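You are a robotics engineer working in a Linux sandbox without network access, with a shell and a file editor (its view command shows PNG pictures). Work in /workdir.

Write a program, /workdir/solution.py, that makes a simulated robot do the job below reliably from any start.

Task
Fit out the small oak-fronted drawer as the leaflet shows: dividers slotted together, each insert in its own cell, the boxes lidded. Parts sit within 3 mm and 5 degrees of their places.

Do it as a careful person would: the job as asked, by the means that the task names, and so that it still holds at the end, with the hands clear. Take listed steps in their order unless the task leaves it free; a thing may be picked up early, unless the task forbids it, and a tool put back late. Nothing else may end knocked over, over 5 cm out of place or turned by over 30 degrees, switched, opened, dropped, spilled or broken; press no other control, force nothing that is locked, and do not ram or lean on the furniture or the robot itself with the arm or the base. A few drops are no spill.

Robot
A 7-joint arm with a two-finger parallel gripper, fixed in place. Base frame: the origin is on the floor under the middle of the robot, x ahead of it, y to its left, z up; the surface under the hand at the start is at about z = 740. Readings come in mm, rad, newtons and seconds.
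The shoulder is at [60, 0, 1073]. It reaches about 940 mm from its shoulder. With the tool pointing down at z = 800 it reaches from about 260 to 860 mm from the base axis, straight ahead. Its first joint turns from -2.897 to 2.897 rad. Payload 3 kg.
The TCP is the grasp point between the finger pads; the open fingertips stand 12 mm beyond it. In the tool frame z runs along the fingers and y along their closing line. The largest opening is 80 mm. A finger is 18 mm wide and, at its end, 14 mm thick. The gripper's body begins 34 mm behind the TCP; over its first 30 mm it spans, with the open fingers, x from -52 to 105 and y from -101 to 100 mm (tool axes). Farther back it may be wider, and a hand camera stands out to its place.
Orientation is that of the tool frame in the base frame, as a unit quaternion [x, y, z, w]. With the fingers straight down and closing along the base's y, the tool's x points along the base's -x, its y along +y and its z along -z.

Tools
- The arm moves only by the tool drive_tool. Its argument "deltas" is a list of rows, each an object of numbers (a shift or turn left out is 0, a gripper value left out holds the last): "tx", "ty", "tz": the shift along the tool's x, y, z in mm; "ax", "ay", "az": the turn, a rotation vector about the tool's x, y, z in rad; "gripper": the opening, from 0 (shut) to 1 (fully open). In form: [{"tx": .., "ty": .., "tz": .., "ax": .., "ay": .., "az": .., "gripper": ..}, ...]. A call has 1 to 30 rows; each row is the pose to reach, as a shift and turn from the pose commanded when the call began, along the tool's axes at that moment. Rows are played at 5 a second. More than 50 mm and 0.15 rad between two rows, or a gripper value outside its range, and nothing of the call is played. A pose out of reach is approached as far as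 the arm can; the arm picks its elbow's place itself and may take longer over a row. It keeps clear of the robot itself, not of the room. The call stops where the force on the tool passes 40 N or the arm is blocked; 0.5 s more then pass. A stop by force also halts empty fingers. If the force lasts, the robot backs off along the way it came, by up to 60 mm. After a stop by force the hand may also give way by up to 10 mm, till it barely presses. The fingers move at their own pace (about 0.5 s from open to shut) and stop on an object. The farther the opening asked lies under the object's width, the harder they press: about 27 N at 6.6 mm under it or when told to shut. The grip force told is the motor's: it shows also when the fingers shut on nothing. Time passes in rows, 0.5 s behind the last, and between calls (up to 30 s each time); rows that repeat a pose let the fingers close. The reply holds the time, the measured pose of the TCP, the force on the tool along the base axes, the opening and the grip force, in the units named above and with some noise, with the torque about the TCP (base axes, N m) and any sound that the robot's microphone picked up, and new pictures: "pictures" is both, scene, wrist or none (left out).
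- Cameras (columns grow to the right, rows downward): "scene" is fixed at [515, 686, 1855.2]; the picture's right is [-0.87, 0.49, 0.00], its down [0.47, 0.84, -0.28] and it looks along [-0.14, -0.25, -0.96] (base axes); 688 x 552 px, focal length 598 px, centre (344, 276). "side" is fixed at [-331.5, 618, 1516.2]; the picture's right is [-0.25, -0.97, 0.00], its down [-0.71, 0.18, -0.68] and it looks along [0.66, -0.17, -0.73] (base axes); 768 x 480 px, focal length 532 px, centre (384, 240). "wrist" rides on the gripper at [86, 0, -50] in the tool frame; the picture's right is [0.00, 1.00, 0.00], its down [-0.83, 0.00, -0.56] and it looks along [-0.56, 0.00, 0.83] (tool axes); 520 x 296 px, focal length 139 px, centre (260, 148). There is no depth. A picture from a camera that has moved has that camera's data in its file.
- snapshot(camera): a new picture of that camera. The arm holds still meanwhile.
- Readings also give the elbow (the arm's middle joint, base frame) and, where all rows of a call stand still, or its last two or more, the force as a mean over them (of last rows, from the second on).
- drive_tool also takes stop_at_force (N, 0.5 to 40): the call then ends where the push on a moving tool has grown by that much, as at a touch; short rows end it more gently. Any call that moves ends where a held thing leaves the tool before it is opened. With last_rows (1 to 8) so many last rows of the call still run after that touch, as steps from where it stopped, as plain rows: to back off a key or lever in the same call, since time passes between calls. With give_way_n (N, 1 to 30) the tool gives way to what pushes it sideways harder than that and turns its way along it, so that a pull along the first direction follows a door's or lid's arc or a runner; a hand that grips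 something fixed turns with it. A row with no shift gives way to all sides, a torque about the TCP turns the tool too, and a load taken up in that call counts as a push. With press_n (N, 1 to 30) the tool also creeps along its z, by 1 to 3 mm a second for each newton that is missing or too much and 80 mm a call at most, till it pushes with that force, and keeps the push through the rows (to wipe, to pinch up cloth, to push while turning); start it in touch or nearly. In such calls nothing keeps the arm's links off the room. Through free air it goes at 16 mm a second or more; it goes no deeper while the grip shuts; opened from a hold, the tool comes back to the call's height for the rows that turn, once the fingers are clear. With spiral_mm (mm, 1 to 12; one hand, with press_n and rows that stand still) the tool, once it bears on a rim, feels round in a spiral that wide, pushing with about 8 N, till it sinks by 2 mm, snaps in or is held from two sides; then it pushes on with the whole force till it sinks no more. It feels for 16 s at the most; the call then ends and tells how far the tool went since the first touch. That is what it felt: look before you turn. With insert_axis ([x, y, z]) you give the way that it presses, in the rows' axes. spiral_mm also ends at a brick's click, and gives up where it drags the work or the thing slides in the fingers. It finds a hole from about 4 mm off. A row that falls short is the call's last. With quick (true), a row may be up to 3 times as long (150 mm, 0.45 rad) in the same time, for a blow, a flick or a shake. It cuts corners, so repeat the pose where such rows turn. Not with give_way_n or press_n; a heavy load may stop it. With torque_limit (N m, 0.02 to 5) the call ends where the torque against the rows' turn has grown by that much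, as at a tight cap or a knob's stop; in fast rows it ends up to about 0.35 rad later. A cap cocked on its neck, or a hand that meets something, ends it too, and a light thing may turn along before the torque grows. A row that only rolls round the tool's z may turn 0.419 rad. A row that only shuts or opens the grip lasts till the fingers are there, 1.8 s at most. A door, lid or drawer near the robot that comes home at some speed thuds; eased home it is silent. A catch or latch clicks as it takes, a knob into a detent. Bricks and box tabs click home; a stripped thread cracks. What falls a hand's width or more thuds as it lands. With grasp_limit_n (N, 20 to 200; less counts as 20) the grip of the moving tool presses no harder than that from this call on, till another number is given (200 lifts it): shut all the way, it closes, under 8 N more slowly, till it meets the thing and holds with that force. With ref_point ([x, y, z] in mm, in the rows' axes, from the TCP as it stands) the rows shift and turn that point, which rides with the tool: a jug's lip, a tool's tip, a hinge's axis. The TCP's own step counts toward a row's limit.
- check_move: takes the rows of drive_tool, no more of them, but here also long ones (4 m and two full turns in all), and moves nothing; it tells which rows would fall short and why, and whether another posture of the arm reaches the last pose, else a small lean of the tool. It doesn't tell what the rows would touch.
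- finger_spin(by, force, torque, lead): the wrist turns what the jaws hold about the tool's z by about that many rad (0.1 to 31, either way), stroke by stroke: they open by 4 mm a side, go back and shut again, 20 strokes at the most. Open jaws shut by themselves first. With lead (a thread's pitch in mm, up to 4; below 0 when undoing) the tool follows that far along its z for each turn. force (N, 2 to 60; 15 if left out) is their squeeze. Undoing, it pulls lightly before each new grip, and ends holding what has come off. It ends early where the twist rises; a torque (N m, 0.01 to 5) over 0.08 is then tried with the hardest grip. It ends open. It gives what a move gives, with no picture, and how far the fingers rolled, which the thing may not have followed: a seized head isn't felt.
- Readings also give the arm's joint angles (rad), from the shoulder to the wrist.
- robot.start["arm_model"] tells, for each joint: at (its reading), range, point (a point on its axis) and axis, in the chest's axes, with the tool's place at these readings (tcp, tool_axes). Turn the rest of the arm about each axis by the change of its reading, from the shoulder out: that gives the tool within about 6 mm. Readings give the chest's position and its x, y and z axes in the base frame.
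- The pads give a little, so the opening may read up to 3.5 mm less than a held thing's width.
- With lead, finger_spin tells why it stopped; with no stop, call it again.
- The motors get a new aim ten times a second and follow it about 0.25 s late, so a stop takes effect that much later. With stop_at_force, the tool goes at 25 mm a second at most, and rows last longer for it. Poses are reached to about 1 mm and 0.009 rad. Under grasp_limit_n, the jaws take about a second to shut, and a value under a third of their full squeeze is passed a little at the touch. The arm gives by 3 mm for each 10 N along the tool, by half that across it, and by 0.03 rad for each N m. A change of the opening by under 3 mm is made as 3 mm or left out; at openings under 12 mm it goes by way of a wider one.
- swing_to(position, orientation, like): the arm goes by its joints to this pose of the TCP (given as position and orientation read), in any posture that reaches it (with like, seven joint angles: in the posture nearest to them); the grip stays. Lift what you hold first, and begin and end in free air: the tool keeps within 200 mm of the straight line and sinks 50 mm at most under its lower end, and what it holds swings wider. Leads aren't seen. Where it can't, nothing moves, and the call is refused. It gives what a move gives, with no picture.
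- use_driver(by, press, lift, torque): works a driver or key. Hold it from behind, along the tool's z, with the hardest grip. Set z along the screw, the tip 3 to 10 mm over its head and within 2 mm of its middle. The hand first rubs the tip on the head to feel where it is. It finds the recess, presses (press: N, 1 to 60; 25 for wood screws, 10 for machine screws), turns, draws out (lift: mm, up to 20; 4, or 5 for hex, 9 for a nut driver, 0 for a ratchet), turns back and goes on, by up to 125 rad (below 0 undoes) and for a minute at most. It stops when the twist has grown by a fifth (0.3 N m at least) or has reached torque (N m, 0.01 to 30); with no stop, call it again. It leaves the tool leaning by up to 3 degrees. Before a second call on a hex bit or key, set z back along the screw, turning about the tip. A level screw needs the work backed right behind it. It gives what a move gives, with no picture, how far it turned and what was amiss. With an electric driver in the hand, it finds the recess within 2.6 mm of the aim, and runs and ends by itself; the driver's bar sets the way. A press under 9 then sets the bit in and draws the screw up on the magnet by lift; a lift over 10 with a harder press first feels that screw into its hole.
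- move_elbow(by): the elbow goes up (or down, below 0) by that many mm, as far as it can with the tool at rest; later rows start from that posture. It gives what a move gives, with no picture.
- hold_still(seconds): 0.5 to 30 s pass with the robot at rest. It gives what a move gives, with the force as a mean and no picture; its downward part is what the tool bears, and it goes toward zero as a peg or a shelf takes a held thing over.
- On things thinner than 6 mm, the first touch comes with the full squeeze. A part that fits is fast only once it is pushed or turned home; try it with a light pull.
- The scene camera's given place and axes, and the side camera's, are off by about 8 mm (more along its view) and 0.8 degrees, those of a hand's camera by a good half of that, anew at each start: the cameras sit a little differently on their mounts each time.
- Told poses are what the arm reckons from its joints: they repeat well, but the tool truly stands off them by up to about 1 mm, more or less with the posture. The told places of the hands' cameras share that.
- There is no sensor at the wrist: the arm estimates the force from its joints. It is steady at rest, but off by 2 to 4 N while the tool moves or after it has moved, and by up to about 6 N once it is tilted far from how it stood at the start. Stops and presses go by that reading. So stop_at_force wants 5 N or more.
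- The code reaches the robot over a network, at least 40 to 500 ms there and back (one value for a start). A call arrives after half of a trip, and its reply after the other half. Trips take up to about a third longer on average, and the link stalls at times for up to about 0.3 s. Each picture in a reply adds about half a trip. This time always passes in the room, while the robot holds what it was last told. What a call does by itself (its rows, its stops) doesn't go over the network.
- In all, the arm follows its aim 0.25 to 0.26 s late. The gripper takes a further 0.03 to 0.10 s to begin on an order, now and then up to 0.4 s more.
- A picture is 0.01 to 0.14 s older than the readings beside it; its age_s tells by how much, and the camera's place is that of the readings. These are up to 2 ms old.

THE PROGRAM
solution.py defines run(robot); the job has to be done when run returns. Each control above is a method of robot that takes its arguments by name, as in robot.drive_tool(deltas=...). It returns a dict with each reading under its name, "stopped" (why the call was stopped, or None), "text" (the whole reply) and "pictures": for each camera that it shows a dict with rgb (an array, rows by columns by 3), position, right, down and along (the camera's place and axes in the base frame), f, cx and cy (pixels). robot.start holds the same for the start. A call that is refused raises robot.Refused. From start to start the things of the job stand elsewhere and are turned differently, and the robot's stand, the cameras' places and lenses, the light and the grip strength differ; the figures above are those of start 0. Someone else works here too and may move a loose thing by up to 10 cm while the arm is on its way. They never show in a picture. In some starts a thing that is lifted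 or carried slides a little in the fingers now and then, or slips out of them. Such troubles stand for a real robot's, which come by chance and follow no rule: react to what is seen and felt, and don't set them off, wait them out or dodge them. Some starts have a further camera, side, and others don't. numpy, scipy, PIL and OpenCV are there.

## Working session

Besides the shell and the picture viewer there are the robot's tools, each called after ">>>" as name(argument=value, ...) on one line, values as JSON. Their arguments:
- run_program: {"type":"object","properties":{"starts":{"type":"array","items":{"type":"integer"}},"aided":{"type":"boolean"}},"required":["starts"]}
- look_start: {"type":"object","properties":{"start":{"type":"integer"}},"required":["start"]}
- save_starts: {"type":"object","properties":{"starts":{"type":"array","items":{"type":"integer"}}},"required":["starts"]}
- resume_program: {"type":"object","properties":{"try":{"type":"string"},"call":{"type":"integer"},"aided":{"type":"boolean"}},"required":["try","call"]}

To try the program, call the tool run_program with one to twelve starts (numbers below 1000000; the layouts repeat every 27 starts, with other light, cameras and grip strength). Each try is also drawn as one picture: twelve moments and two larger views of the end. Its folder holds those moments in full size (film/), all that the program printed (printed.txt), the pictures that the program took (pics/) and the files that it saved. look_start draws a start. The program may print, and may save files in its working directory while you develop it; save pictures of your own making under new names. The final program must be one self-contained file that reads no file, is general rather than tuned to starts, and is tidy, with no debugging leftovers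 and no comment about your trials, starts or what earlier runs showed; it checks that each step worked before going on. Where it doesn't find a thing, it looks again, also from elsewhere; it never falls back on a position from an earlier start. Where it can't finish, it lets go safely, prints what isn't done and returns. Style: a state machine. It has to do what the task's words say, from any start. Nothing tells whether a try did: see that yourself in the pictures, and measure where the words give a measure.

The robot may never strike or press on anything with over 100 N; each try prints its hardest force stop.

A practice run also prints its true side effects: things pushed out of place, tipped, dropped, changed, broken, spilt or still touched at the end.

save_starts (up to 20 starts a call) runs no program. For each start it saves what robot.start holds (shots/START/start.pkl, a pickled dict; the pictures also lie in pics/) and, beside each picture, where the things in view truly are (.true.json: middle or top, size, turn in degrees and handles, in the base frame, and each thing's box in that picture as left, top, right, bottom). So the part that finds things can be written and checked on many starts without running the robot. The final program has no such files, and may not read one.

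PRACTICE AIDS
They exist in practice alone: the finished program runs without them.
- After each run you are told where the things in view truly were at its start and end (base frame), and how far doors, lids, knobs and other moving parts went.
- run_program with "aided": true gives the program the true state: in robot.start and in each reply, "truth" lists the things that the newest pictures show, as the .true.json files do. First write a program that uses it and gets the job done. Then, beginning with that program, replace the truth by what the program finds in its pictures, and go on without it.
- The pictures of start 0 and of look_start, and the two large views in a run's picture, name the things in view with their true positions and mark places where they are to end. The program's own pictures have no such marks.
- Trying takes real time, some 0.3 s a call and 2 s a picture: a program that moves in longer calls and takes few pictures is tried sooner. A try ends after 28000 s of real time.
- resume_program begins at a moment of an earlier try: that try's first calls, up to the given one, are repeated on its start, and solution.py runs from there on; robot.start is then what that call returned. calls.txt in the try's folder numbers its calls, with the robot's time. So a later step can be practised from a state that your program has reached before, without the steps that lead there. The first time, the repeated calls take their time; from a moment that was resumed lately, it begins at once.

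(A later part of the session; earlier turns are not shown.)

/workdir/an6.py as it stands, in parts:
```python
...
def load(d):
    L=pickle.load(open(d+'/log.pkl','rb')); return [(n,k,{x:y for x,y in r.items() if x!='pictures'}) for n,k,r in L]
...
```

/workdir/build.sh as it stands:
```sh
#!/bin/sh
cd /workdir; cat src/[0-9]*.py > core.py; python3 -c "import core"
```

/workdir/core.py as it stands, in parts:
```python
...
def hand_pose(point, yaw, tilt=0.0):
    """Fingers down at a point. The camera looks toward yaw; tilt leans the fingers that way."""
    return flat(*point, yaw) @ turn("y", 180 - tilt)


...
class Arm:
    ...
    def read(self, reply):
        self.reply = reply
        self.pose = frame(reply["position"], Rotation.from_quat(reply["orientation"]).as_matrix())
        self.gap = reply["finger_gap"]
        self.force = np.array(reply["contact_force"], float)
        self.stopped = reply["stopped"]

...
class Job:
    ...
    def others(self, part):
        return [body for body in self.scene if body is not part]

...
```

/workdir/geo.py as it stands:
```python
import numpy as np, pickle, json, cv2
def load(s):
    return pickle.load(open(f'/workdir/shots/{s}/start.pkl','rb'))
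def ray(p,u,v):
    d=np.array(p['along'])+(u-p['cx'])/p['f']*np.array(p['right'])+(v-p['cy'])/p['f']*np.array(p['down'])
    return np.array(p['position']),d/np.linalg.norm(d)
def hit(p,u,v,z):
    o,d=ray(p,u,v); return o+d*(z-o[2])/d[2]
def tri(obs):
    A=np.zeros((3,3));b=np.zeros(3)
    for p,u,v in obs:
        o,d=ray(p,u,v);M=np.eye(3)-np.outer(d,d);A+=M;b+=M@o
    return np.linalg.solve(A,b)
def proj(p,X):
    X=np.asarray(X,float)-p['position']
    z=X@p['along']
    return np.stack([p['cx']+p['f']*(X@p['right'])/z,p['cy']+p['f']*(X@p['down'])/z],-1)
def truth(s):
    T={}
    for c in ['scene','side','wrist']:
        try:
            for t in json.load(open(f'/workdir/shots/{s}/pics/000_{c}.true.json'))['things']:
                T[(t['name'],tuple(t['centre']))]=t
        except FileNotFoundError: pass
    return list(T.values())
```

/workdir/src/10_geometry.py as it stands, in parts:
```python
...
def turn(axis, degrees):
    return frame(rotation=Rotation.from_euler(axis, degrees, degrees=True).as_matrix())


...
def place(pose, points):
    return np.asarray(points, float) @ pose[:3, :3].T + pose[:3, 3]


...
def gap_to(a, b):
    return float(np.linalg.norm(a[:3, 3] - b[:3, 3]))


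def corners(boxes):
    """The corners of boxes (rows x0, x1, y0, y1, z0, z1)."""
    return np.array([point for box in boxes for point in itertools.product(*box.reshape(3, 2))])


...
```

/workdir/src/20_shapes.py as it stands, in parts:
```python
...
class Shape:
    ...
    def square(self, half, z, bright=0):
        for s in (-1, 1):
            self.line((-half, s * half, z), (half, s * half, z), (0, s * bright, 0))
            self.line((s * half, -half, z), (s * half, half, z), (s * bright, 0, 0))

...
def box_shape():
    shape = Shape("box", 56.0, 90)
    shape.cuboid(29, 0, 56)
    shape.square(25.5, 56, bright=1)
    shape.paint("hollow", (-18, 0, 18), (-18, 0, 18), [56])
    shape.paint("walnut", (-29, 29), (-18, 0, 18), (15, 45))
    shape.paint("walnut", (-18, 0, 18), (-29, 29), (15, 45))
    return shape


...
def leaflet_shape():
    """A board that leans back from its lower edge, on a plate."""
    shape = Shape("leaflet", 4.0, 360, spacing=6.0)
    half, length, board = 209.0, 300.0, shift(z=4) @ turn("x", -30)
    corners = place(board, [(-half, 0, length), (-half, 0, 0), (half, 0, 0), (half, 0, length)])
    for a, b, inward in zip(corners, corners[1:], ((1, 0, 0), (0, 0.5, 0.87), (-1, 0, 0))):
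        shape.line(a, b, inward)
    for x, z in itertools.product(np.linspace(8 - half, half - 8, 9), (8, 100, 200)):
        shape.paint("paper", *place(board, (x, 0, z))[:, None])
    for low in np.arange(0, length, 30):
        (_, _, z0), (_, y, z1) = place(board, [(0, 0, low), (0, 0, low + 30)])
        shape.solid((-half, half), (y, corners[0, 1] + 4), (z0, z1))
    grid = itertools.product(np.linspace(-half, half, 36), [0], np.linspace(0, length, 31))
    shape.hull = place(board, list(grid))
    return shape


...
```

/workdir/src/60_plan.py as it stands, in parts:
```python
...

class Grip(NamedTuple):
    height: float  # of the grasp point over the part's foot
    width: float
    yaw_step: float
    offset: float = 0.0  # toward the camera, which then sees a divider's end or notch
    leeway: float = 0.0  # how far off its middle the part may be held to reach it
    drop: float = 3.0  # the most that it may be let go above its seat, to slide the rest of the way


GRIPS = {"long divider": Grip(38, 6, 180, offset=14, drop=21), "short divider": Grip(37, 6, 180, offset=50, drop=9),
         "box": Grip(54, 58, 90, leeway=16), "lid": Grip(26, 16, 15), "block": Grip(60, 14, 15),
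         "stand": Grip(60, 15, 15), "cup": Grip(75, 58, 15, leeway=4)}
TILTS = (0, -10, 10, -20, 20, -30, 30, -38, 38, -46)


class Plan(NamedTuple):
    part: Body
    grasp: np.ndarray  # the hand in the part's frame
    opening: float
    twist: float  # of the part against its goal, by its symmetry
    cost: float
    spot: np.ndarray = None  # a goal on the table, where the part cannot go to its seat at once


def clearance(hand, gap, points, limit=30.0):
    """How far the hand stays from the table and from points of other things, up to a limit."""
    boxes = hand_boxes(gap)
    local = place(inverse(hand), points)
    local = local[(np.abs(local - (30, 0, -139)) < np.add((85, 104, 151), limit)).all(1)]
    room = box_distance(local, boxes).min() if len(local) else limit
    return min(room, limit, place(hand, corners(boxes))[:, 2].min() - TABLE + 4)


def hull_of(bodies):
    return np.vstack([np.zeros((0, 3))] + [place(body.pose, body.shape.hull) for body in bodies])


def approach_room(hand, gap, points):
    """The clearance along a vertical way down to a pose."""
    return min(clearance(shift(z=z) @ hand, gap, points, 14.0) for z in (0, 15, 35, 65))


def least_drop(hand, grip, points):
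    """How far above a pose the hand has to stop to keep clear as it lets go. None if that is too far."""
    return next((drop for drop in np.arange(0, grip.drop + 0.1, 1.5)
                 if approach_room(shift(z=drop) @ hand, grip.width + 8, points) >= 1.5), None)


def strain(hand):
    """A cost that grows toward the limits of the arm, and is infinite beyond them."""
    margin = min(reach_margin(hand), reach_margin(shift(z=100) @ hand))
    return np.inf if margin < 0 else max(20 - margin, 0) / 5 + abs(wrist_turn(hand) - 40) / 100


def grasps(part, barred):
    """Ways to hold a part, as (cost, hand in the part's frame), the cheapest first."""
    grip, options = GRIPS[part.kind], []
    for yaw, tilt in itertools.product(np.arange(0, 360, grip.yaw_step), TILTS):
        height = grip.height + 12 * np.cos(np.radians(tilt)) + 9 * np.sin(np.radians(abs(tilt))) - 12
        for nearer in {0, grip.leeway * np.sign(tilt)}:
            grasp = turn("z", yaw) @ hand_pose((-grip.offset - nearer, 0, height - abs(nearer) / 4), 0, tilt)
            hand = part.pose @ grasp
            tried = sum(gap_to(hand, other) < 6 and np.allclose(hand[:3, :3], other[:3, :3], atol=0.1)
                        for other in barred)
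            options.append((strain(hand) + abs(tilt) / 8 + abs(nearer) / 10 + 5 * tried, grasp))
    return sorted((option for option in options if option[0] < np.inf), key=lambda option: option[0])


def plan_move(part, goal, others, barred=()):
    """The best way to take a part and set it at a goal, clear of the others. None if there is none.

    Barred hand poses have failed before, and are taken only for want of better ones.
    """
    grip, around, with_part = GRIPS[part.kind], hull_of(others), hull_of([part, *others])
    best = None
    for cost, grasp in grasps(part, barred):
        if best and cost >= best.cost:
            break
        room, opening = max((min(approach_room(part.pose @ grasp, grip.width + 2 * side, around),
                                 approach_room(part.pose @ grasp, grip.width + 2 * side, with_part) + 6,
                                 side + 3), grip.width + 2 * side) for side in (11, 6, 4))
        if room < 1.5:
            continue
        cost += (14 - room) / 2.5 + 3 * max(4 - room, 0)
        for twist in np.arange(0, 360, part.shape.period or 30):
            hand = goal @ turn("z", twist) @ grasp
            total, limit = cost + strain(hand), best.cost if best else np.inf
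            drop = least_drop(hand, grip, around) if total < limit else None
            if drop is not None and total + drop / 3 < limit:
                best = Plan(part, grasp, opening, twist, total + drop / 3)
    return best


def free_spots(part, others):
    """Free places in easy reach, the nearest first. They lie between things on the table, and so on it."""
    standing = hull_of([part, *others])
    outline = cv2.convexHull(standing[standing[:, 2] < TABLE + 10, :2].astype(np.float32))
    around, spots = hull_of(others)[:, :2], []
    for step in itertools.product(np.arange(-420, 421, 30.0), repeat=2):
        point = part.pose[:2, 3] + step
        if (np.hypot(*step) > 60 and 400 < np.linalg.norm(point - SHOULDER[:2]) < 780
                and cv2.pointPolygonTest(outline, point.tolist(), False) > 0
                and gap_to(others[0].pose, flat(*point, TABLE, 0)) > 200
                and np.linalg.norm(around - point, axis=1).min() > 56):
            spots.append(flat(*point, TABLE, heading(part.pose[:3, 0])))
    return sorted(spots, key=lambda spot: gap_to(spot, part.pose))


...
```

```bash
cd /workdir && cat src/70_job.py; cat devrun.py devlog.py; cat t9.py
```

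```text
# ---------------------------------------------------------------------- job

# Where to look for loose parts, in the drawer's frame: x, y and the hand's yaw against its bearing.
SURVEY = [(0, 60, 0), (-300, 0, 0), (270, -70, 0), (300, 200, 0), (480, 20, 0)]
SEARCH = [(0, -150, 0), (60, 170, 80), (350, 330, -50), (450, -80, 80), (-250, 100, 70), (280, 60, 100)]
TRIES = 7


class Stuck(Exception):
    """The job cannot go on."""


class Job:
    """A state machine: each state is a method that returns the next state."""

    def __init__(self, robot):
        self.arm = Arm(robot)
        self.slots = leaflet_steps()
        self.fixed, self.loose = [], []  # the drawer and the leaflet; parts not yet in place
        self.slot = self.part = self.plan = self.goal = None
        self.held = None  # the part's pose in the camera's frame while it is in the fingers
        self.misses = 0

    def run(self):
        state = self.find_drawer
        while state:
            dbg("STATE", state.__name__, self.arm.reply["t"], "call", len(getattr(self.arm.robot, "log", [0])) - 1)  #DEV
            try:
                state = state()
            except (Stuck, self.arm.robot.Refused) as trouble:
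                print("Cannot go on:", trouble)
                state = self.finish if state != self.finish else None
        left = [str(slot) for slot in self.slots if not slot.part]
        print("Not done: " + "; ".join(left) if left else "The drawer is fitted out.")

    # ---- what is known

    @property
    def drawer(self):
        return self.fixed[0]

    @property
    def placed(self):
        return [slot.part for slot in self.slots if slot.part]

    @property
    def scene(self):
        return self.fixed + self.placed + self.loose

    def others(self, part):
        return [body for body in self.scene if body is not part]

    def missing(self, kind):
        return sum(slot.kind == kind for slot in self.slots) - sum(body.kind == kind for body in self.scene)

    # ---- moving and looking

    def travel(self, target, **options):
        """Goes up, across and down to a pose, around the leaflet. False if it did not get there."""
        arm = self.arm
        load = corners(hand_boxes(80))
        if self.held is not None:
            load = np.vstack([load, place(arm.camera @ self.held, corners(self.part.shape.boxes))])

        def raised(pose):
            return shift(z=max(CARRY_HEIGHT - place(pose, load)[:, 2].min(), 0)) @ pose

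        start, end = raised(arm.pose), raised(target)
        routes = [[start, end]]
        for radius in (600, 500, 400):
            drawn_in = [frame(SHOULDER * (1, 1, 0), pose[:3, :3]) for pose in (start, end)]
            for via, pose in zip(drawn_in, (start, end)):
                out = (pose[:3, 3] - SHOULDER) * (1, 1, 0)
                via[:3, 3] += out * min(radius / np.linalg.norm(out), 1) + (0, 0, pose[2, 3])
            routes.append([start, *drawn_in, end])
        board = hull_of(self.fixed[1:]) if self.fixed[1:] else np.zeros((0, 3))

        def room(route):
            poses = [pose for a, b in zip(route, route[1:]) for pose in between(a, b)]
            if not all(reachable(pose, spare=0) for pose in poses[:-1]):
                return -100.0
            rooms = [clearance(pose, 80, board, 20.0) for pose in poses]
            if self.held is not None:
                rooms += [box_distance(place(inverse(pose @ arm.camera @ self.held), board),
                                       self.part.shape.boxes).min() for pose in poses]
            return min(rooms)

        route = next((route for route in routes if room(route) >= 20), None) or max(routes, key=room)
        dbg("route", len(route), room(route))  #DEV
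        return arm.move(*route, target, **options)

    def look_at(self, point, distance, yaws=(0,), **kinds):
        """A wrist view of a point of the base frame, from a clear pose. None if there is no such pose."""
        points = hull_of(self.scene) if self.fixed else np.zeros((0, 3))
        for hand in look_poses(np.asarray(point, float), distance, yaws, **kinds):
            if clearance(hand, 80, points) >= 25 and self.travel(hand, opening=80, pictures="wrist"):
                return self.arm.view()
        return None

    def sight(self, free=()):
        """A wrist view whose pose is corrected on the drawer; the parts in `free` are fitted with it."""
        view = self.arm.view()
        scene = self.scene
        if self.held is not None:
            self.part.pose = view.pose @ self.held
        freedoms = [Freedom([view], spread(1.2, 1.2, 0.25, 0.25))] + [Freedom([body], sigma) for body, sigma in free]
        seen = fit([view], [self.drawer] + [body for body, _ in free], freedoms, scene)
        if self.held is not None:
            self.part.pose = view.pose @ self.held
        dbg("sight", support(seen), freedoms[0].step * freedoms[0].sigma * MRAD)  #DEV
        show("sight", view, seen)  #DEV
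        return view

    def holding(self):
        return abs(self.arm.gap - GRIPS[self.part.kind].width + 1) < 3.2

    def look_in_hand(self):
        """Measures how the part sits in the fingers. False if it is not seen there."""
        view, part = self.arm.view(), self.part
        round_grip = GRIPS[part.kind].yaw_step < 90
        pivot = inverse(self.arm.camera @ self.held)

        def attempt(start, sigma, reaches):
            part.pose = view.pose @ self.held @ pivot @ start @ inverse(pivot)
            seen = fit([view], [part], [Freedom([part], sigma, pivot)], reaches=reaches)
            return support(seen), inverse(view.pose) @ part.pose, seen

        steady = np.r_[0.5, 0.5, 0.5, 0.002, 0.003, 0.03 if round_grip else 0.005]
        best = attempt(np.eye(4), steady, (3, 2, 1.5, 1.5))
        slid = attempt(np.eye(4), np.r_[4, 0.5, 4, 0.002, 0.08, 0.1 if round_grip else 0.005], (6, 4, 2.5, 1.5, 1.5))
        dbg("in hand", best[0], to_step(inverse(pivot) @ inverse(self.held) @ best[1] @ pivot) * MRAD,  #DEV
            slid[0], to_step(inverse(pivot) @ inverse(self.held) @ slid[1] @ pivot) * MRAD)  #DEV
        if slid[0] > best[0] + 0.06:
            best = slid
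        self.held = best[1]
        part.pose = view.pose @ self.held
        show("hand", view, best[2])  #DEV
        return best[0] > 0.3

    def seat_of(self, slot):
        """Where a slot's part is to stand: on its box, or midway between its cell's sides as they are."""
        seat = self.drawer.pose @ slot.pose
        if slot.kind == "lid":
            box = min((body for body in self.placed if body.kind == "box"), key=lambda b: gap_to(b.pose, seat))
            yaw = (heading(box.pose[:3, 0]) - heading(seat[:3, 0]) + 45) % 90 - 45
            return flat(*box.pose[:2, 3], seat[2, 3], heading(seat[:3, 0]) + yaw)
        for side in self.slots:
            if side.part and "divider" in side.kind and "divider" not in slot.kind:
                across = place(inverse(side.pose), slot.pose[:3, 3])[1]
                if abs(across) < PITCH:
                    there = place(inverse(side.part.pose), seat[:3, 3] + (0, 0, DIVIDER_HEIGHT))[1]
                    seat = shift(*side.part.pose[:3, 1] * (1, 1, 0) * (np.copysign(across, there) - there) / 2) @ seat
        return seat

    def settle(self, target):
        """Repeats a pose until the held part's lower corners are truly over where that pose has them."""
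        arm = self.arm
        points = corners(self.part.shape.boxes)
        points = place(arm.camera @ self.held, points[points[:, 2] < 0.1])
        for k in range(12):
            error = np.abs((place(arm.pose, points) - place(target, points)) @ self.drawer.pose[:3, :2]).max()
            if error < 0.35 + 0.04 * k or not arm.play([target] * 2):
                break
        dbg("settle", k, error)  #DEV

    def lower(self, depth, force=6.0):
        """Goes straight down until something bears the hand. Returns how much of the depth is left."""
        arm = self.arm
        floor = arm.pose[2, 3] - depth
        for _ in range(4):
            before = arm.pose[2, 3]
            steps = np.linspace(0, floor - before, 2 + int(abs(floor - before) / 5))[1:]
            if arm.play([shift(z=z) @ arm.pose for z in (*steps, steps[-1])], stop_at_force=force):
                break
            dbg("lower", arm.pose[2, 3] - floor, arm.force, arm.stopped[:60])  #DEV
            if before - arm.pose[2, 3] < 1.5 or arm.pose[2, 3] - floor < 3:
                break
        return arm.pose[2, 3] - floor

    # ---- states

    def find_drawer(self):
        """Finds the drawer in any picture, then makes sure of it from above."""
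        arm = self.arm
        for away in (None, 0, 60, -60, 110):
            if away is not None:
                point = place(turn("z", away), (450, 0, TABLE + 320))
                self.travel(hand_pose(point, away), pictures="both")
            found = [body for camera in list(arm.reply["pictures"])
                     for body in find(DRAWER, [arm.view(camera)], [], (300, 0), 900, cell=6, count=6, enough=0.3)]
            if not found:
                continue
            centre = max(found, key=lambda body: body.score).pose[:3, 3]
            view = self.look_at(centre, 400)
            self.fixed = find(DRAWER, [view], [], centre, 120, cell=4, count=6, enough=0.5) if view else []
            if self.fixed:
                behind = place(self.drawer.pose, (0, 200, 0))
                self.fixed += find(LEAFLET, [view], self.fixed, behind, 220, cell=5)
                dbg("drawer", [(b.kind, b.score, to_step(b.pose)) for b in self.fixed])  #DEV
                return self.calibrate
        raise Stuck("the drawer was not found")

    def calibrate(self):
        """Finds how the wrist camera sits on its mount, from views of the drawer from all round."""
        arm, centre = self.arm, place(self.drawer.pose, (0, 0, 35))
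        views = [self.look_at(centre, 190, [yaw], tilts=(-12, 0, 12)) for yaw in (-70, 10, 90, 165)]
        views = [view for view in views if view]
        if len(views) < 3:
            raise Stuck("the drawer cannot be seen from enough sides")
        for reaches, slack in (((8, 6, 4, 3), []), ((4, 2.5, 1.5, 1.5), views)):
            mount = Freedom(views, spread(4, 4, 0.6, 0.6))
            seen = fit(views, [self.drawer], [mount, Freedom([self.drawer], ON_TABLE)]
                       + [Freedom([view], CAMERA_SLACK) for view in slack], reaches=reaches)
            arm.mount = arm.mount @ from_step(mount.step * mount.sigma)
        dbg("mount", to_step(arm.mount) * MRAD, support(seen), to_step(self.drawer.pose) * MRAD)  #DEV
        if support(seen) < 0.5:
            raise Stuck("the drawer does not look as expected")
        return self.survey

    def survey(self):
        """Finds the leaflet and all parts that are not in place, looking from more places while any is missing."""
        self.loose, views = [], []
        for spots in (SURVEY, SEARCH[:3], SEARCH[3:]):
            for x, y, yaw in spots:
                view = self.look_at(place(self.drawer.pose, (x, y, 0)), 330, (yaw, yaw + 40, yaw - 40))
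                views += [view] if view else []
            behind = place(self.drawer.pose, (0, 200, 0))
            self.fixed[1:] = find(LEAFLET, views, self.fixed[:1], behind, 220, cell=5) or self.fixed[1:]
            for kind, shape in SHAPES.items():
                if self.missing(kind) and "divider" in kind:
                    rack = place(self.drawer.pose, (-330, 0, 0))
                    self.loose += find(shape, views, self.scene, rack, 180, self.missing(kind), TABLE + 6, 2.5)
                elif self.missing(kind):
                    middle = place(self.drawer.pose, (150, 100, 0))
                    self.loose += find(shape, views, self.scene, middle, 520, self.missing(kind), enough=0.4)
            dbg("survey", len(views), [(b.kind, round(b.score, 2), b.pose[:2, 3].round()) for b in self.loose])  #DEV
            if self.fixed[1:] and not any(self.missing(kind) for kind in SHAPES):
                break
        return self.choose

    def choose(self):
        """Takes up the leaflet's next step, with the part that is easiest to get."""
        self.slot = next((slot for slot in self.slots if not slot.part), None)
        if not self.slot:
            return self.inspect
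        self.slot.tries += 1
        if self.slot.tries > TRIES:
            raise Stuck(f"the {self.slot} would not go in")
        parts = [body for body in self.loose if body.kind == self.slot.kind]
        if not parts:
            return self.survey
        self.arm.raise_elbow()
        self.goal = self.seat_of(self.slot)
        plans = [(plan_move(part, self.goal, self.others(part)), part) for part in parts]
        plans = [pair for pair in plans if pair[0]]
        if not plans:
            raise Stuck(f"no clear way to the {self.slot}")
        self.plan, self.part = min(plans, key=lambda pair: pair[0].cost + gap_to(pair[1].pose, self.goal) / 500)
        dbg("plan", self.slot, self.part.pose[:3, 3], self.plan[1:], "tilt", 180 - lean(self.plan.grasp))  #DEV
        return self.approach

    def approach(self):
        """Goes above the part and looks at it and its neighbours again, as they may have been moved."""
        arm, part = self.arm, self.part
        if not self.travel(shift(z=75) @ part.pose @ self.plan.grasp, opening=80, pictures="wrist"):
            return self.survey
        view, scene, moved = arm.view(), self.scene, False
        for body in sorted(self.loose, key=lambda body: gap_to(body.pose, part.pose)):
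            before = body.pose
            in_sight = view.sees(place(before, body.shape.edges[:, :3]), scene).mean()
            if body is not part and (gap_to(before, part.pose) > 220 or in_sight < 0.3):
                continue
            score = refine(body, [view], scene, spread(3, 0, 0, 3), (6, 4, 2.5, 1.5), loose=False)
            dbg("approach", body.kind, round(score, 2), round(in_sight, 2), to_step(inverse(before) @ body.pose))  #DEV
            if score < (0.4 if body is part else 0.25):
                show("moved", view, [Edges(view, body, scene).measure(2)])  #DEV
                found = find(body.shape, [view], self.others(body), before[:3, 3], 130, foot=before[2, 3])
                if not found:
                    return self.survey
                body.pose = found[0].pose
            moved |= gap_to(before, body.pose) > 6
        return self.choose if moved else self.grasp

    def grasp(self):
        """Lowers the open fingers round the part, makes sure that it is there, and takes it."""
        arm, part = self.arm, self.part
        hand = part.pose @ self.plan.grasp
        arm.move(shift(z=40) @ hand, opening=self.plan.opening)
        arm.move(shift(z=25) @ hand)
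        if self.lower(25 + (arm.pose[2, 3] - hand[2, 3] - 25), force=8) > 3:
            return self.back_off
        for _ in range(3):
            view = arm.view()
            score = refine(part, [view], self.scene, spread(2, 0.7, 0, 2), (6, 4, 2.5, 1.5), loose=False)
            show("grasp", view, [Edges(view, part, self.scene).measure(1.5)])  #DEV
            error = to_step(inverse(view.pose @ view.hand_in_camera) @ part.pose @ self.plan.grasp)
            dbg("grasp", score, error * MRAD)  #DEV
            if score < 0.3:
                return self.back_off
            if np.abs(error[:3]).max() < 1.5:
                break
            arm.move(arm.pose @ shift(*error[:3]))
        in_hand = view.hand_in_camera
        self.held = in_hand @ shift(y=-error[1]) @ inverse(in_hand) @ inverse(view.pose) @ part.pose
        if GRIPS[part.kind].yaw_step >= 90:
            self.held = in_hand @ from_step(error * (1, 0, 1, 0, 1, 0)) @ inverse(self.plan.grasp)
        arm.grip(0)
        dbg("gap", arm.gap, arm.force, arm.reply["grip_force"])  #DEV
        if not self.holding():
            return self.back_off
        self.misses = 0
        return self.carry

    def back_off(self):
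        """Lets go, rises, and looks at everything anew."""
        self.held = None
        self.arm.grip(min(max(self.arm.gap + 12, self.plan.opening), 80))
        self.arm.move(shift(z=80) @ self.arm.pose, step=20)
        return self.survey

    def hover_pose(self, height):
        """The hand's pose that has the held part over its seat, at a height over the drawer's walls."""
        seat = self.seat_of(self.slot) @ turn("z", self.plan.twist)
        over = shift(z=TABLE + WALL_TOP + height - seat[2, 3]) @ seat
        if not self.part.shape.period:
            over = over @ turn("z", heading((inverse(over) @ self.part.pose)[:3, 0]) if self.aligned else 0)
        return over @ inverse(self.part.pose) @ self.arm.pose

    def carry(self):
        """Lifts the part and brings it over its place."""
        arm = self.arm
        self.part.pose = arm.pose @ arm.camera @ self.held
        self.aligned = False
        target = self.hover_pose(32)
        if not (arm.move(shift(z=24) @ arm.pose, step=8) and self.travel(target, step=30, pictures="wrist")):
            dbg("carry stopped", arm.stopped, arm.gap)  #DEV
            return self.carry if self.holding() and self.slip_count() else self.back_off
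        return self.align

    def slip_count(self):
        self.misses += 1
        return self.misses < 4

    def align(self):
        """Measures the part in the hand and the drawer in the same picture, and lines them up."""
        arm = self.arm
        self.aligned = True
        free = [(body, np.r_[0.4, 0.4, 0.1, 0.008, 0, 0.003]) for body in self.placed if "divider" in body.kind]
        if self.slot.kind == "lid":
            free += [(body, spread(0.6, 0, 0, 1)) for body in self.placed if body.kind == "box"]
        for _ in range(4):
            if not self.holding() or not self.look_in_hand():
                return self.back_off
            self.sight(free)
            target = self.hover_pose(5)
            far = gap_to(target, arm.pose) > 3
            dbg("align", to_step(inverse(arm.pose) @ target) * MRAD)  #DEV
            if not far:
                break
            arm.move(shift(z=max(arm.pose[2, 3] - target[2, 3], 0)) @ target, target, step=15, pictures="wrist")
        offsets = [(0, 0), (0, 0), (0, 0.8), (0, -0.8), (0.8, 0), (-0.8, 0)]
        self.settle(shift(*self.part.pose[:3, :2] @ offsets[self.misses]) @ target)
        return self.insert

    def insert(self):
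        """Lowers the part to its seat by touch. If it catches on the way, it is lifted and lined up again."""
        arm, top = self.arm, self.arm.pose
        depth = WALL_TOP + 5 - self.slot.pose[2, 3] - self.plan.drop
        press = 0 if self.plan.drop else 2
        left = self.lower(depth + press) - press
        dbg("insert", left, arm.force, arm.gap)  #DEV
        if left < 2.5:
            return self.release
        if not self.holding():
            return self.back_off
        self.misses += 1
        arm.move(top, step=10, pictures="wrist")
        if self.misses > 5:
            raise Stuck(f"the {self.slot} catches on its way in")
        return self.align

    def release(self):
        """Lets go, rises, and checks in a picture that the part sits in its place."""
        arm, part, slot = self.arm, self.part, self.slot
        seat = self.seat_of(slot)
        part.pose = seat @ turn("z", self.plan.twist)
        arm.grip(GRIPS[part.kind].width + 8)
        self.held = None
        arm.move(shift(z=30) @ arm.pose, step=10)
        arm.move(shift(z=45) @ arm.pose, opening=80, pictures="wrist")
        view = self.sight([(part, spread(1.5, 2, 2, 2))])
        error = to_step(inverse(seat @ turn("z", self.plan.twist)) @ part.pose)
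        score = likeness(part, [view], self.scene)
        dbg("release", score, error * MRAD)  #DEV
        if np.linalg.norm(error[:3]) < 2.8 and lean(part.pose) < 3:
            part.pose = flat(*part.pose[:2, 3], seat[2, 3], heading(part.pose[:3, 0]))
            self.loose.remove(part)
            slot.part = part
            print(f"Placed the {slot}.")
            return self.choose
        raise Stuck(f"the {slot} is not seated")

    def inspect(self):
        return self.finish

    def finish(self):
        """Leaves the hand clear of everything."""
        self.arm.move(shift(z=max(TABLE + 230 - self.arm.pose[2, 3], 0)) @ self.arm.pose)
        return None


def run(robot):
    Job(robot).run()
import pickle, time, traceback, devlog, core
class Rec:
    def __init__(s,r): s.r=r; s.start=r.start; s.Refused=r.Refused; s.log=[('start',{},dict(r.start))]
    def __getattr__(s,n):
        def f(**k):
            out=getattr(s.r,n)(**k); s.log.append((n,k,dict(out)))
            if out.get('stopped') and 'as much as was asked' not in out['stopped'] or 'out of reach' in out.get('text','') or 'sound' in out.get('text',''): devlog.dbg('!! call',len(s.log)-1,out['stopped'],[l for l in out['text'].split('\n') if 'reach' in l or 'sound' in l],out['position'],out['finger_gap'])
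            return out
        return f
def run(robot,cls=None):
    devlog.ON[0]=True; r=Rec(robot); t=time.process_time(); core.REC=r
    core.print=lambda *a: (devlog.dbg('PRINT',*a), None if a[0].startswith('Placed') else print(*[str(x)[:90] for x in a]))
    try: job=(cls or core.Job)(r); job.run()
    except Exception: print(traceback.format_exc()[-900:])
    finally:
        pickle.dump(r.log,open('log.pkl','wb')); print('cpu',round(time.process_time()-t),'calls',len(r.log))
import numpy as np, cv2, os
np.set_printoptions(precision=2,suppress=True,linewidth=200,legacy='1.25')
MRAD=np.array([1,1,1,1e3,1e3,1e3]); N=[0]; ON=[False]
def dbg(*a):
    if ON[0]:
        with open('dbg.txt','a') as f: print(*[round(float(x),2) if isinstance(x,(float,np.floating)) else x for x in a],file=f)
def show(tag,v,seen,k=2):
    if not ON[0]: return
    im=cv2.resize(v.rgb[...,::-1].copy(),None,fx=k,fy=k,interpolation=cv2.INTER_CUBIC)
    for e in seen:
        if e.view is not v or not len(e.points): continue
        for a,m,c in zip(e.pixels(e.points),e.misses(),e.contrast):
            cv2.circle(im,tuple(np.clip((a+.5)*k-.5,-9,9999).round().astype(int).tolist()),1,(255,128,0) if c<.04 else (0,255,0) if abs(m)<.6 else (0,0,255),-1)
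    N[0]+=1; cv2.imwrite(f'ov{N[0]:03d}_{tag}.jpg',im[::-1,::-1]); dbg('  pic',N[0])
from dev import *
import geo,time,sys
for s in map(int,sys.argv[1:]):
    B=true_bodies(geo.truth(s)); Dp,Lp=pickle.load(open(f'shots/{s}/fixed.pkl','rb')); D=Body(DRAWER,Dp); Lf=Body(LEAFLET,Lp)
    t0=time.time(); slots=leaflet_steps(); loose=list(B); placed=[]; out=[]
    for sl in slots:
        goal=D.pose@sl.pose
        for k in range(3):
            sc=[D,Lf]+placed+loose; plan=plan_step(sl.kind,goal,loose,sc,[])
            if not plan: p=[b for b in loose if b.kind==sl.kind][0]; out.append(f"{sl.kind[:2]}NONE{place(inverse(D.pose),p.pose[:3,3])[:2].round()}r{np.hypot(*(p.pose[:2,3]-SHOULDER[:2])):.0f}"); break
            p=plan.part; h=p.pose@plan.grasp; t=180-lean(plan.grasp)
            dr=least_drop((goal if plan.spot is None else plan.spot)@turn('z',plan.twist)@plan.grasp,GRIPS[p.kind],hull_of([b for b in sc if b is not p]))
            if plan.cost>5 and not(p.kind=='long divider' and dr>10) or t>1 or (dr and p.kind!='long divider'): out.append(f"{p.kind[:2]}{plan.cost:.0f}"+(f"t{t:.0f}m{reach_margin(h):.0f}w{wrist_turn(h):.0f}" if t>1 else '')+(f"d{dr:.0f}" if dr else '')+('' if plan.spot is None else f'ASIDE{gap_to(plan.spot,p.pose):.0f}'))
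            if plan.spot is None: break
            p.pose=plan.spot
        loose.remove(p); p.pose=goal; placed.append(p)
    print(s,' '.join(out),round(time.time()-t0),flush=True)
```

View /workdir/start0/pics/000_scene.png

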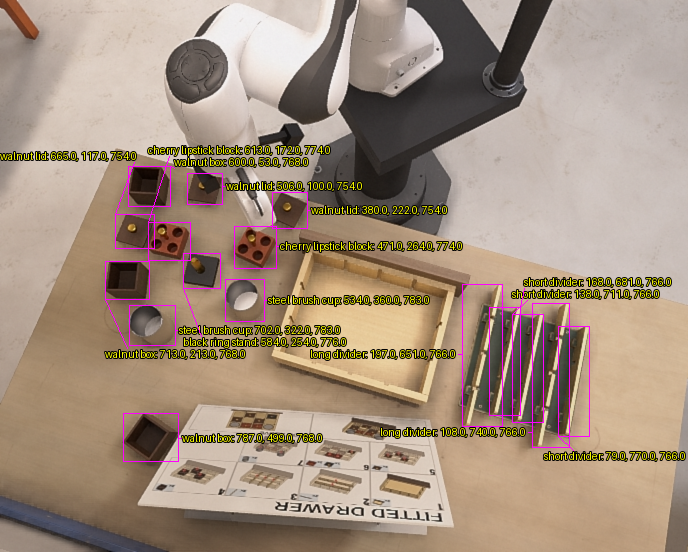

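```bash
cd /workdir && ls; ls runs | tail -20; cat dev.py geo.py | head -120; cat mont.py
```

```text
__pycache__
an1.py
an10.py
an11.py
an12.py
an2.py
an3.py
an4.py
an5.py
an6.py
an7.py
an8.py
an9.py
build.sh
core.py
core015.py
d0.pkl
d1.pkl
dev.py
devlog.py
devrun.py
exp.py
fit0.py
fit1.py
geo.py
m0.pkl
mont.py
p0.pkl
pics
r1.txt
r2.txt
replay.py
runs
shots
solution.py
src
start0
state.pkl
t1.py
t10.py
t2.py
t3.py
t4.py
t5.py
t6.py
t7.py
t8.py
t9.py
v
xlib.py
007_start5
007_start8
008_start0
009_start0
010_start0
011_start0
012_start0
013_start0
014_start1
015_start11
015_start12
015_start14
015_start17
015_start2
015_start4
015_start5
015_start6
015_start7
015_start9
016_start9
import pickle, numpy as np, cv2
from core import *
from mont import mont
np.set_printoptions(precision=2,suppress=True,linewidth=200)
CAMT=frame([86.2,0,-51],Rotation.from_rotvec([-0.468,-0.468,1.520]).as_matrix())
def toolpose(l): return frame(l['position'],Rotation.from_quat(l['orientation']).as_matrix())
def wview(l,mount=None):
    m=np.eye(4) if mount is None else mount
    return View(l['pictures']['wrist'],mount,inverse(CAMT@m),l['finger_gap'])
def overlay(v,seen,k=3,crop=None,flip=True):
    im=cv2.resize(v.rgb[...,::-1].copy(),None,fx=k,fy=k,interpolation=cv2.INTER_CUBIC); allp=[]
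    for e in seen:
        if e.view is not v or not len(e.points): continue
        uv=e.pixels(e.points); allp.append(uv)
        for a,m,c in zip(uv,e.misses(),e.contrast):
            col=(255,128,0) if c<.04 else (0,255,0) if abs(m)<.5 else (0,0,255)
            cv2.circle(im,tuple(((a+.5)*k-.5).round().astype(int)),1,col,-1)
    if crop:
        c=np.vstack(allp) if allp else np.array([[260,148.]]); c=(c.min(0)+c.max(0))/2
        c=np.clip((c*k).astype(int),crop,np.array(im.shape[1::-1])-crop); im=im[c[1]-crop:c[1]+crop,c[0]-crop:c[0]+crop]
    return im[::-1,::-1] if flip else im
def kind_of(n):
    for k in SHAPES:
        if n.endswith(k): return k
def true_bodies(T):
    out=[]
    for t in T:
        k=kind_of(t['name'])
        if k: out.append(Body(SHAPES[k],flat(*t['centre'][:2],746 if 'divider' in k else 740,t['yaw'])))
    return out
def true_drawer(B):
    d=[b for b in B if 'divider' in b.kind]; c=np.mean([b.pose[:3,3] for b in d],0); y=heading(d[0].pose[:3,0])%180
    if y>170:y-=180
    return Body(DRAWER,flat(c[0],c[1],740,y-90)@shift(305,9))
import numpy as np, pickle, json, cv2
def load(s):
    return pickle.load(open(f'/workdir/shots/{s}/start.pkl','rb'))
def ray(p,u,v):
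    d=np.array(p['along'])+(u-p['cx'])/p['f']*np.array(p['right'])+(v-p['cy'])/p['f']*np.array(p['down'])
    return np.array(p['position']),d/np.linalg.norm(d)
def hit(p,u,v,z):
    o,d=ray(p,u,v); return o+d*(z-o[2])/d[2]
def tri(obs):
    A=np.zeros((3,3));b=np.zeros(3)
    for p,u,v in obs:
        o,d=ray(p,u,v);M=np.eye(3)-np.outer(d,d);A+=M;b+=M@o
    return np.linalg.solve(A,b)
def proj(p,X):
    X=np.asarray(X,float)-p['position']
    z=X@p['along']
    return np.stack([p['cx']+p['f']*(X@p['right'])/z,p['cy']+p['f']*(X@p['down'])/z],-1)
def truth(s):
    T={}
    for c in ['scene','side','wrist']:
        try:
            for t in json.load(open(f'/workdir/shots/{s}/pics/000_{c}.true.json'))['things']:
                T[(t['name'],tuple(t['centre']))]=t
        except FileNotFoundError: pass
    return list(T.values())
import sys, cv2, numpy as np
def mont(ims, cols, path, scale=1):
    h=max(i.shape[0] for i in ims); w=max(i.shape[1] for i in ims)
    rows=(len(ims)+cols-1)//cols
    M=np.zeros((rows*h,cols*w,3),np.uint8)
    for k,i in enumerate(ims):
        M[k//cols*h:k//cols*h+i.shape[0],k%cols*w:k%cols*w+i.shape[1]]=i
    if scale!=1: M=cv2.resize(M,None,fx=scale,fy=scale,interpolation=cv2.INTER_AREA if scale<1 else cv2.INTER_CUBIC)
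    cv2.imwrite(path,M)
```

```bash
cd /workdir && python3 - <<'E'
import pickle,numpy as np
S=[pickle.load(open(f'shots/{s}/start.pkl','rb')) for s in range(40)]
print(S[0].keys())
print(np.array([s['chest position'] for s in S]).std(0), np.array([s['chest position'] for s in S]).mean(0))
print(S[0]['arm_model'])
E
python3 - <<'E'
import re
p='/workdir/src/60_plan.py'; s=open(p).read()
old=s[s.index('class Grip(NamedTuple)'):s.index('def clearance(')]
new='''class Grip(NamedTuple):
    height: float  # of the grasp point over the part's foot
    width: float
    yaw_step: float
    offset: float = 0.0  # toward the camera, which then sees a divider's end or notch
    aside: float = 0.0  # along the closing line, to pinch a wall
    leeway: float = 0.0  # how far off its middle the part may be held to reach it
    drop: float = 3.0  # the most that it may be let go above its seat, to slide the rest of the way


GRIPS = {"long divider": [Grip(38, 6, 180, offset=14, drop=21)],
         "short divider": [Grip(37, 6, 180, offset=50, drop=9)],
         "box": [Grip(54, 58, 90, leeway=16), *(Grip(53, 3.5, 90, aside=y, leeway=8) for y in (-27.25, 27.25))],
         "lid": [Grip(26, 16, 15)], "block": [Grip(60, 14, 15)], "stand": [Grip(60, 15, 15)],
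         "cup": [Grip(75, 58, 15, leeway=4)]}
TILTS = (0, -10, 10, -20, 20, -30, 30, -38, 38, -46)


class Plan(NamedTuple):
    part: Body
    grip: Grip
    grasp: np.ndarray  # the hand in the part's frame
    opening: float
    twist: float  # of the part against its goal, by its symmetry
    cost: float
    spot: np.ndarray = None  # a goal on the table, where the part cannot go to its seat at once


'''
s=s.replace(old,new)
old=s[s.index('def grasps('):s.index('def free_spots(')]
new='''def grasps(part, barred):
    """Ways to hold a part, as (cost, grip, hand in the part's frame), the cheapest first."""
    options = []
    for grip in GRIPS[part.kind]:
        for yaw, tilt in itertools.product(np.arange(0, 360, grip.yaw_step), TILTS):
            height = grip.height + 12 * np.cos(np.radians(tilt)) + 9 * np.sin(np.radians(abs(tilt))) - 12
            for nearer in {0, grip.leeway * np.sign(tilt)}:
                point = -grip.offset - nearer, grip.aside, height - abs(nearer) / 4
                grasp = turn("z", yaw) @ hand_pose(point, 0, tilt)
                hand = part.pose @ grasp
                tried = sum(gap_to(hand, other) < 6 and np.allclose(hand[:3, :3], other[:3, :3], atol=0.1)
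                            for other in barred)
                cost = strain(hand) + abs(tilt) / 8 + abs(nearer) / 10 + abs(grip.aside) / 4 + 5 * tried
                options.append((cost, grip, grasp))
    return sorted((option for option in options if option[0] < np.inf), key=lambda option: option[0])


def plan_move(part, goal, others, barred=()):
    """The best way to take a part and set it at a goal, clear of the others. None if there is none.

    Barred hand poses have failed before, and are taken only for want of better ones.
    """
    around, own = hull_of(others), hull_of([part])
    best = None
    for cost, grip, grasp in grasps(part, barred):
        if best and cost >= best.cost:
            break
        room, opening = max((min(approach_room(part.pose @ grasp, grip.width + 2 * side, around),
                                 approach_room(part.pose @ grasp, grip.width + 2 * side, own) + 6,
                                 side + 3), grip.width + 2 * side) for side in (11, 6, 4))
        if room < 1.5:
            continue
        cost += (14 - room) / 2.5 + 3 * max(4 - room, 0)
        for twist in np.arange(0, 360, part.shape.period or 30):
            hand = goal @ turn("z", twist) @ grasp
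            total, limit = cost + strain(hand), best.cost if best else np.inf
            drop = least_drop(hand, grip, around) if total < limit else None
            if drop is not None and total + drop / 3 < limit:
                best = Plan(part, grip, grasp, opening, twist, total + drop / 3)
    return best


'''
s=s.replace(old,new)
s=s.replace("for z in (0, 15, 35, 65))","for z in (0, 15, 35, 70, 115))")
open(p,'w').write(s)
p='/workdir/src/20_shapes.py'; s=open(p).read()
s=s.replace('''    shape.square(25.5, 56, bright=1)
''','''    shape.square(25.5, 56, bright=1)
    shape.hull = shape.hull[np.abs(shape.hull[:, :2]).max(1) > 25]
''')
s=s.replace('''    corners = place(board, [(-half, 0, length), (-half, 0, 0), (half, 0, 0), (half, 0, length)])
    for a, b, inward in zip(corners, corners[1:],''','''    rim = place(board, [(-half, 0, length), (-half, 0, 0), (half, 0, 0), (half, 0, length)])
    for a, b, inward in zip(rim, rim[1:],''').replace("(y, corners[0, 1] + 4)","(y, rim[0, 1] + 4)")
open(p,'w').write(s)
p='/workdir/t9.py'; s=open(p).read()
s=s.replace("GRIPS[p.kind]","plan.grip").replace('''+(f"d{dr:.0f}" if dr else '')''','''+(f"d{dr:.0f}" if dr else '')+('WALL' if plan.grip.aside else '')''')
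open(p,'w').write(s)
E
./build.sh; (python3 t9.py $(seq 0 13) > r1.txt & python3 t9.py $(seq 14 26) > r2.txt; wait); cat r1.txt r2.txt
```

```text
dict_keys(['stopped', 'text', 't', 'position', 'orientation', 'contact_force', 'ft_torque', 'finger_gap', 'grip_force', 'joint angles', 'elbow', 'chest position', 'chest axes', 'pictures', 'arm_model'])
[0.09350802 0.10697546 0.10476163] [-2.500000e-03  1.750000e-02  1.072995e+03]
{'at': [0.59202, -0.16493, 0.0, 2.38185, -0.00035, 0.92468, 0.59097], 'range': [[-2.86234, 2.86234], [-1.72788, 1.72788], [-2.86234, 2.86234], [0.10472, 3.03687], [-2.86234, 2.86234], [-0.57596, 3.12414], [-3.64774, 2.07694]], 'point': [[60.0, 0.0, 0.0], [60.0, 0.0, 0.0], [16.9, -29.0, 311.7], [84.5, 16.5, 325.3], [380.1, 215.3, 160.0], [380.1, 215.3, 160.0], [453.2, 264.4, 53.0]], 'axis': [[0.0, 0.0, 1.0], [-0.558, 0.8299, 0.0], [-0.1363, -0.0916, 0.9864], [-0.558, 0.8298, 0.0], [0.6626, 0.4456, -0.602], [-0.5582, 0.8297, -0.0003], [0.0003, -0.0001, -1.0]], 'slides': [False, False, False, False, False, False, False], 'tcp': [453.2, 264.4, -47.0], 'tool_axes': [[-1.0, -0.0012, -0.0003], [-0.0012, 1.0, -0.0001], [0.0003, -0.0001, -1.0]]}
0 boNONE[304. 300.]r882 19
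1  9
2 sh2d3 10
3 sh2d3 bo6t10m29w6 bo17t46m5w-91WALL cu1t10m40w28 12
4 cu2t10m21w7 8
5 bo2t10m28w44 li5t10m51w-13 li5t10m63w-42 15
6 bo4t10m12w121 8
7 bo2t10m45w10 li4t10m148w43 bl3t20m21w41 cu5t38m24w11 11
8 sh2d3 sh4d3 li4t10m104w96 cu9t38m4w22 14
9 li4t10m70w-35 bl5t30m25w41 13
10 sh2d3 sh4d3 sh2d3 bo7t30m19w48d3 cu9t38m1w6 11
11 sh2d3 8
12 li4t10m151w49 st4t20m28w27d2 cu1t10m28w32 9
13 sh2d3 sh4d3 st4t20m21w-21d2 cu11t46m4w158 9
14 bo2t10m18w5 7
15 sh2d3 sh4d3 li4t10m25w60 st2t10m26w29 cu8t46m19w172 cu9t38m4w0 8
16 sh2d3 sh4d3 bo7t30m20w36d3 cu4t30m26w32d2 cu6t38m20w12 11
17 li5t10m68w-37 15
18 bo2t10m23w74 11
19 bo4t20m70w-25 cu1t10m39w39 cu5t38m20w53 9
20 sh2d3 cu6t38m25w25 9
21 sh2d3 sh4d3 bo3t10m31w169 li3t10m142w38 bl8t46m20w120 cu3t20m21w33 12
22 cu1t10m21w35 7
23 bo10t30m14w36d3 li5t20m83w-16 17
24 bo3t20m25w37 19
25 bo6t20m10w114 li5t20m90w-15 cu1t10m35w39 cu4t20m19w7 15
26 sh2d3 sh4d3 bo7t30m13w187 cu7t38m15w12 11
```

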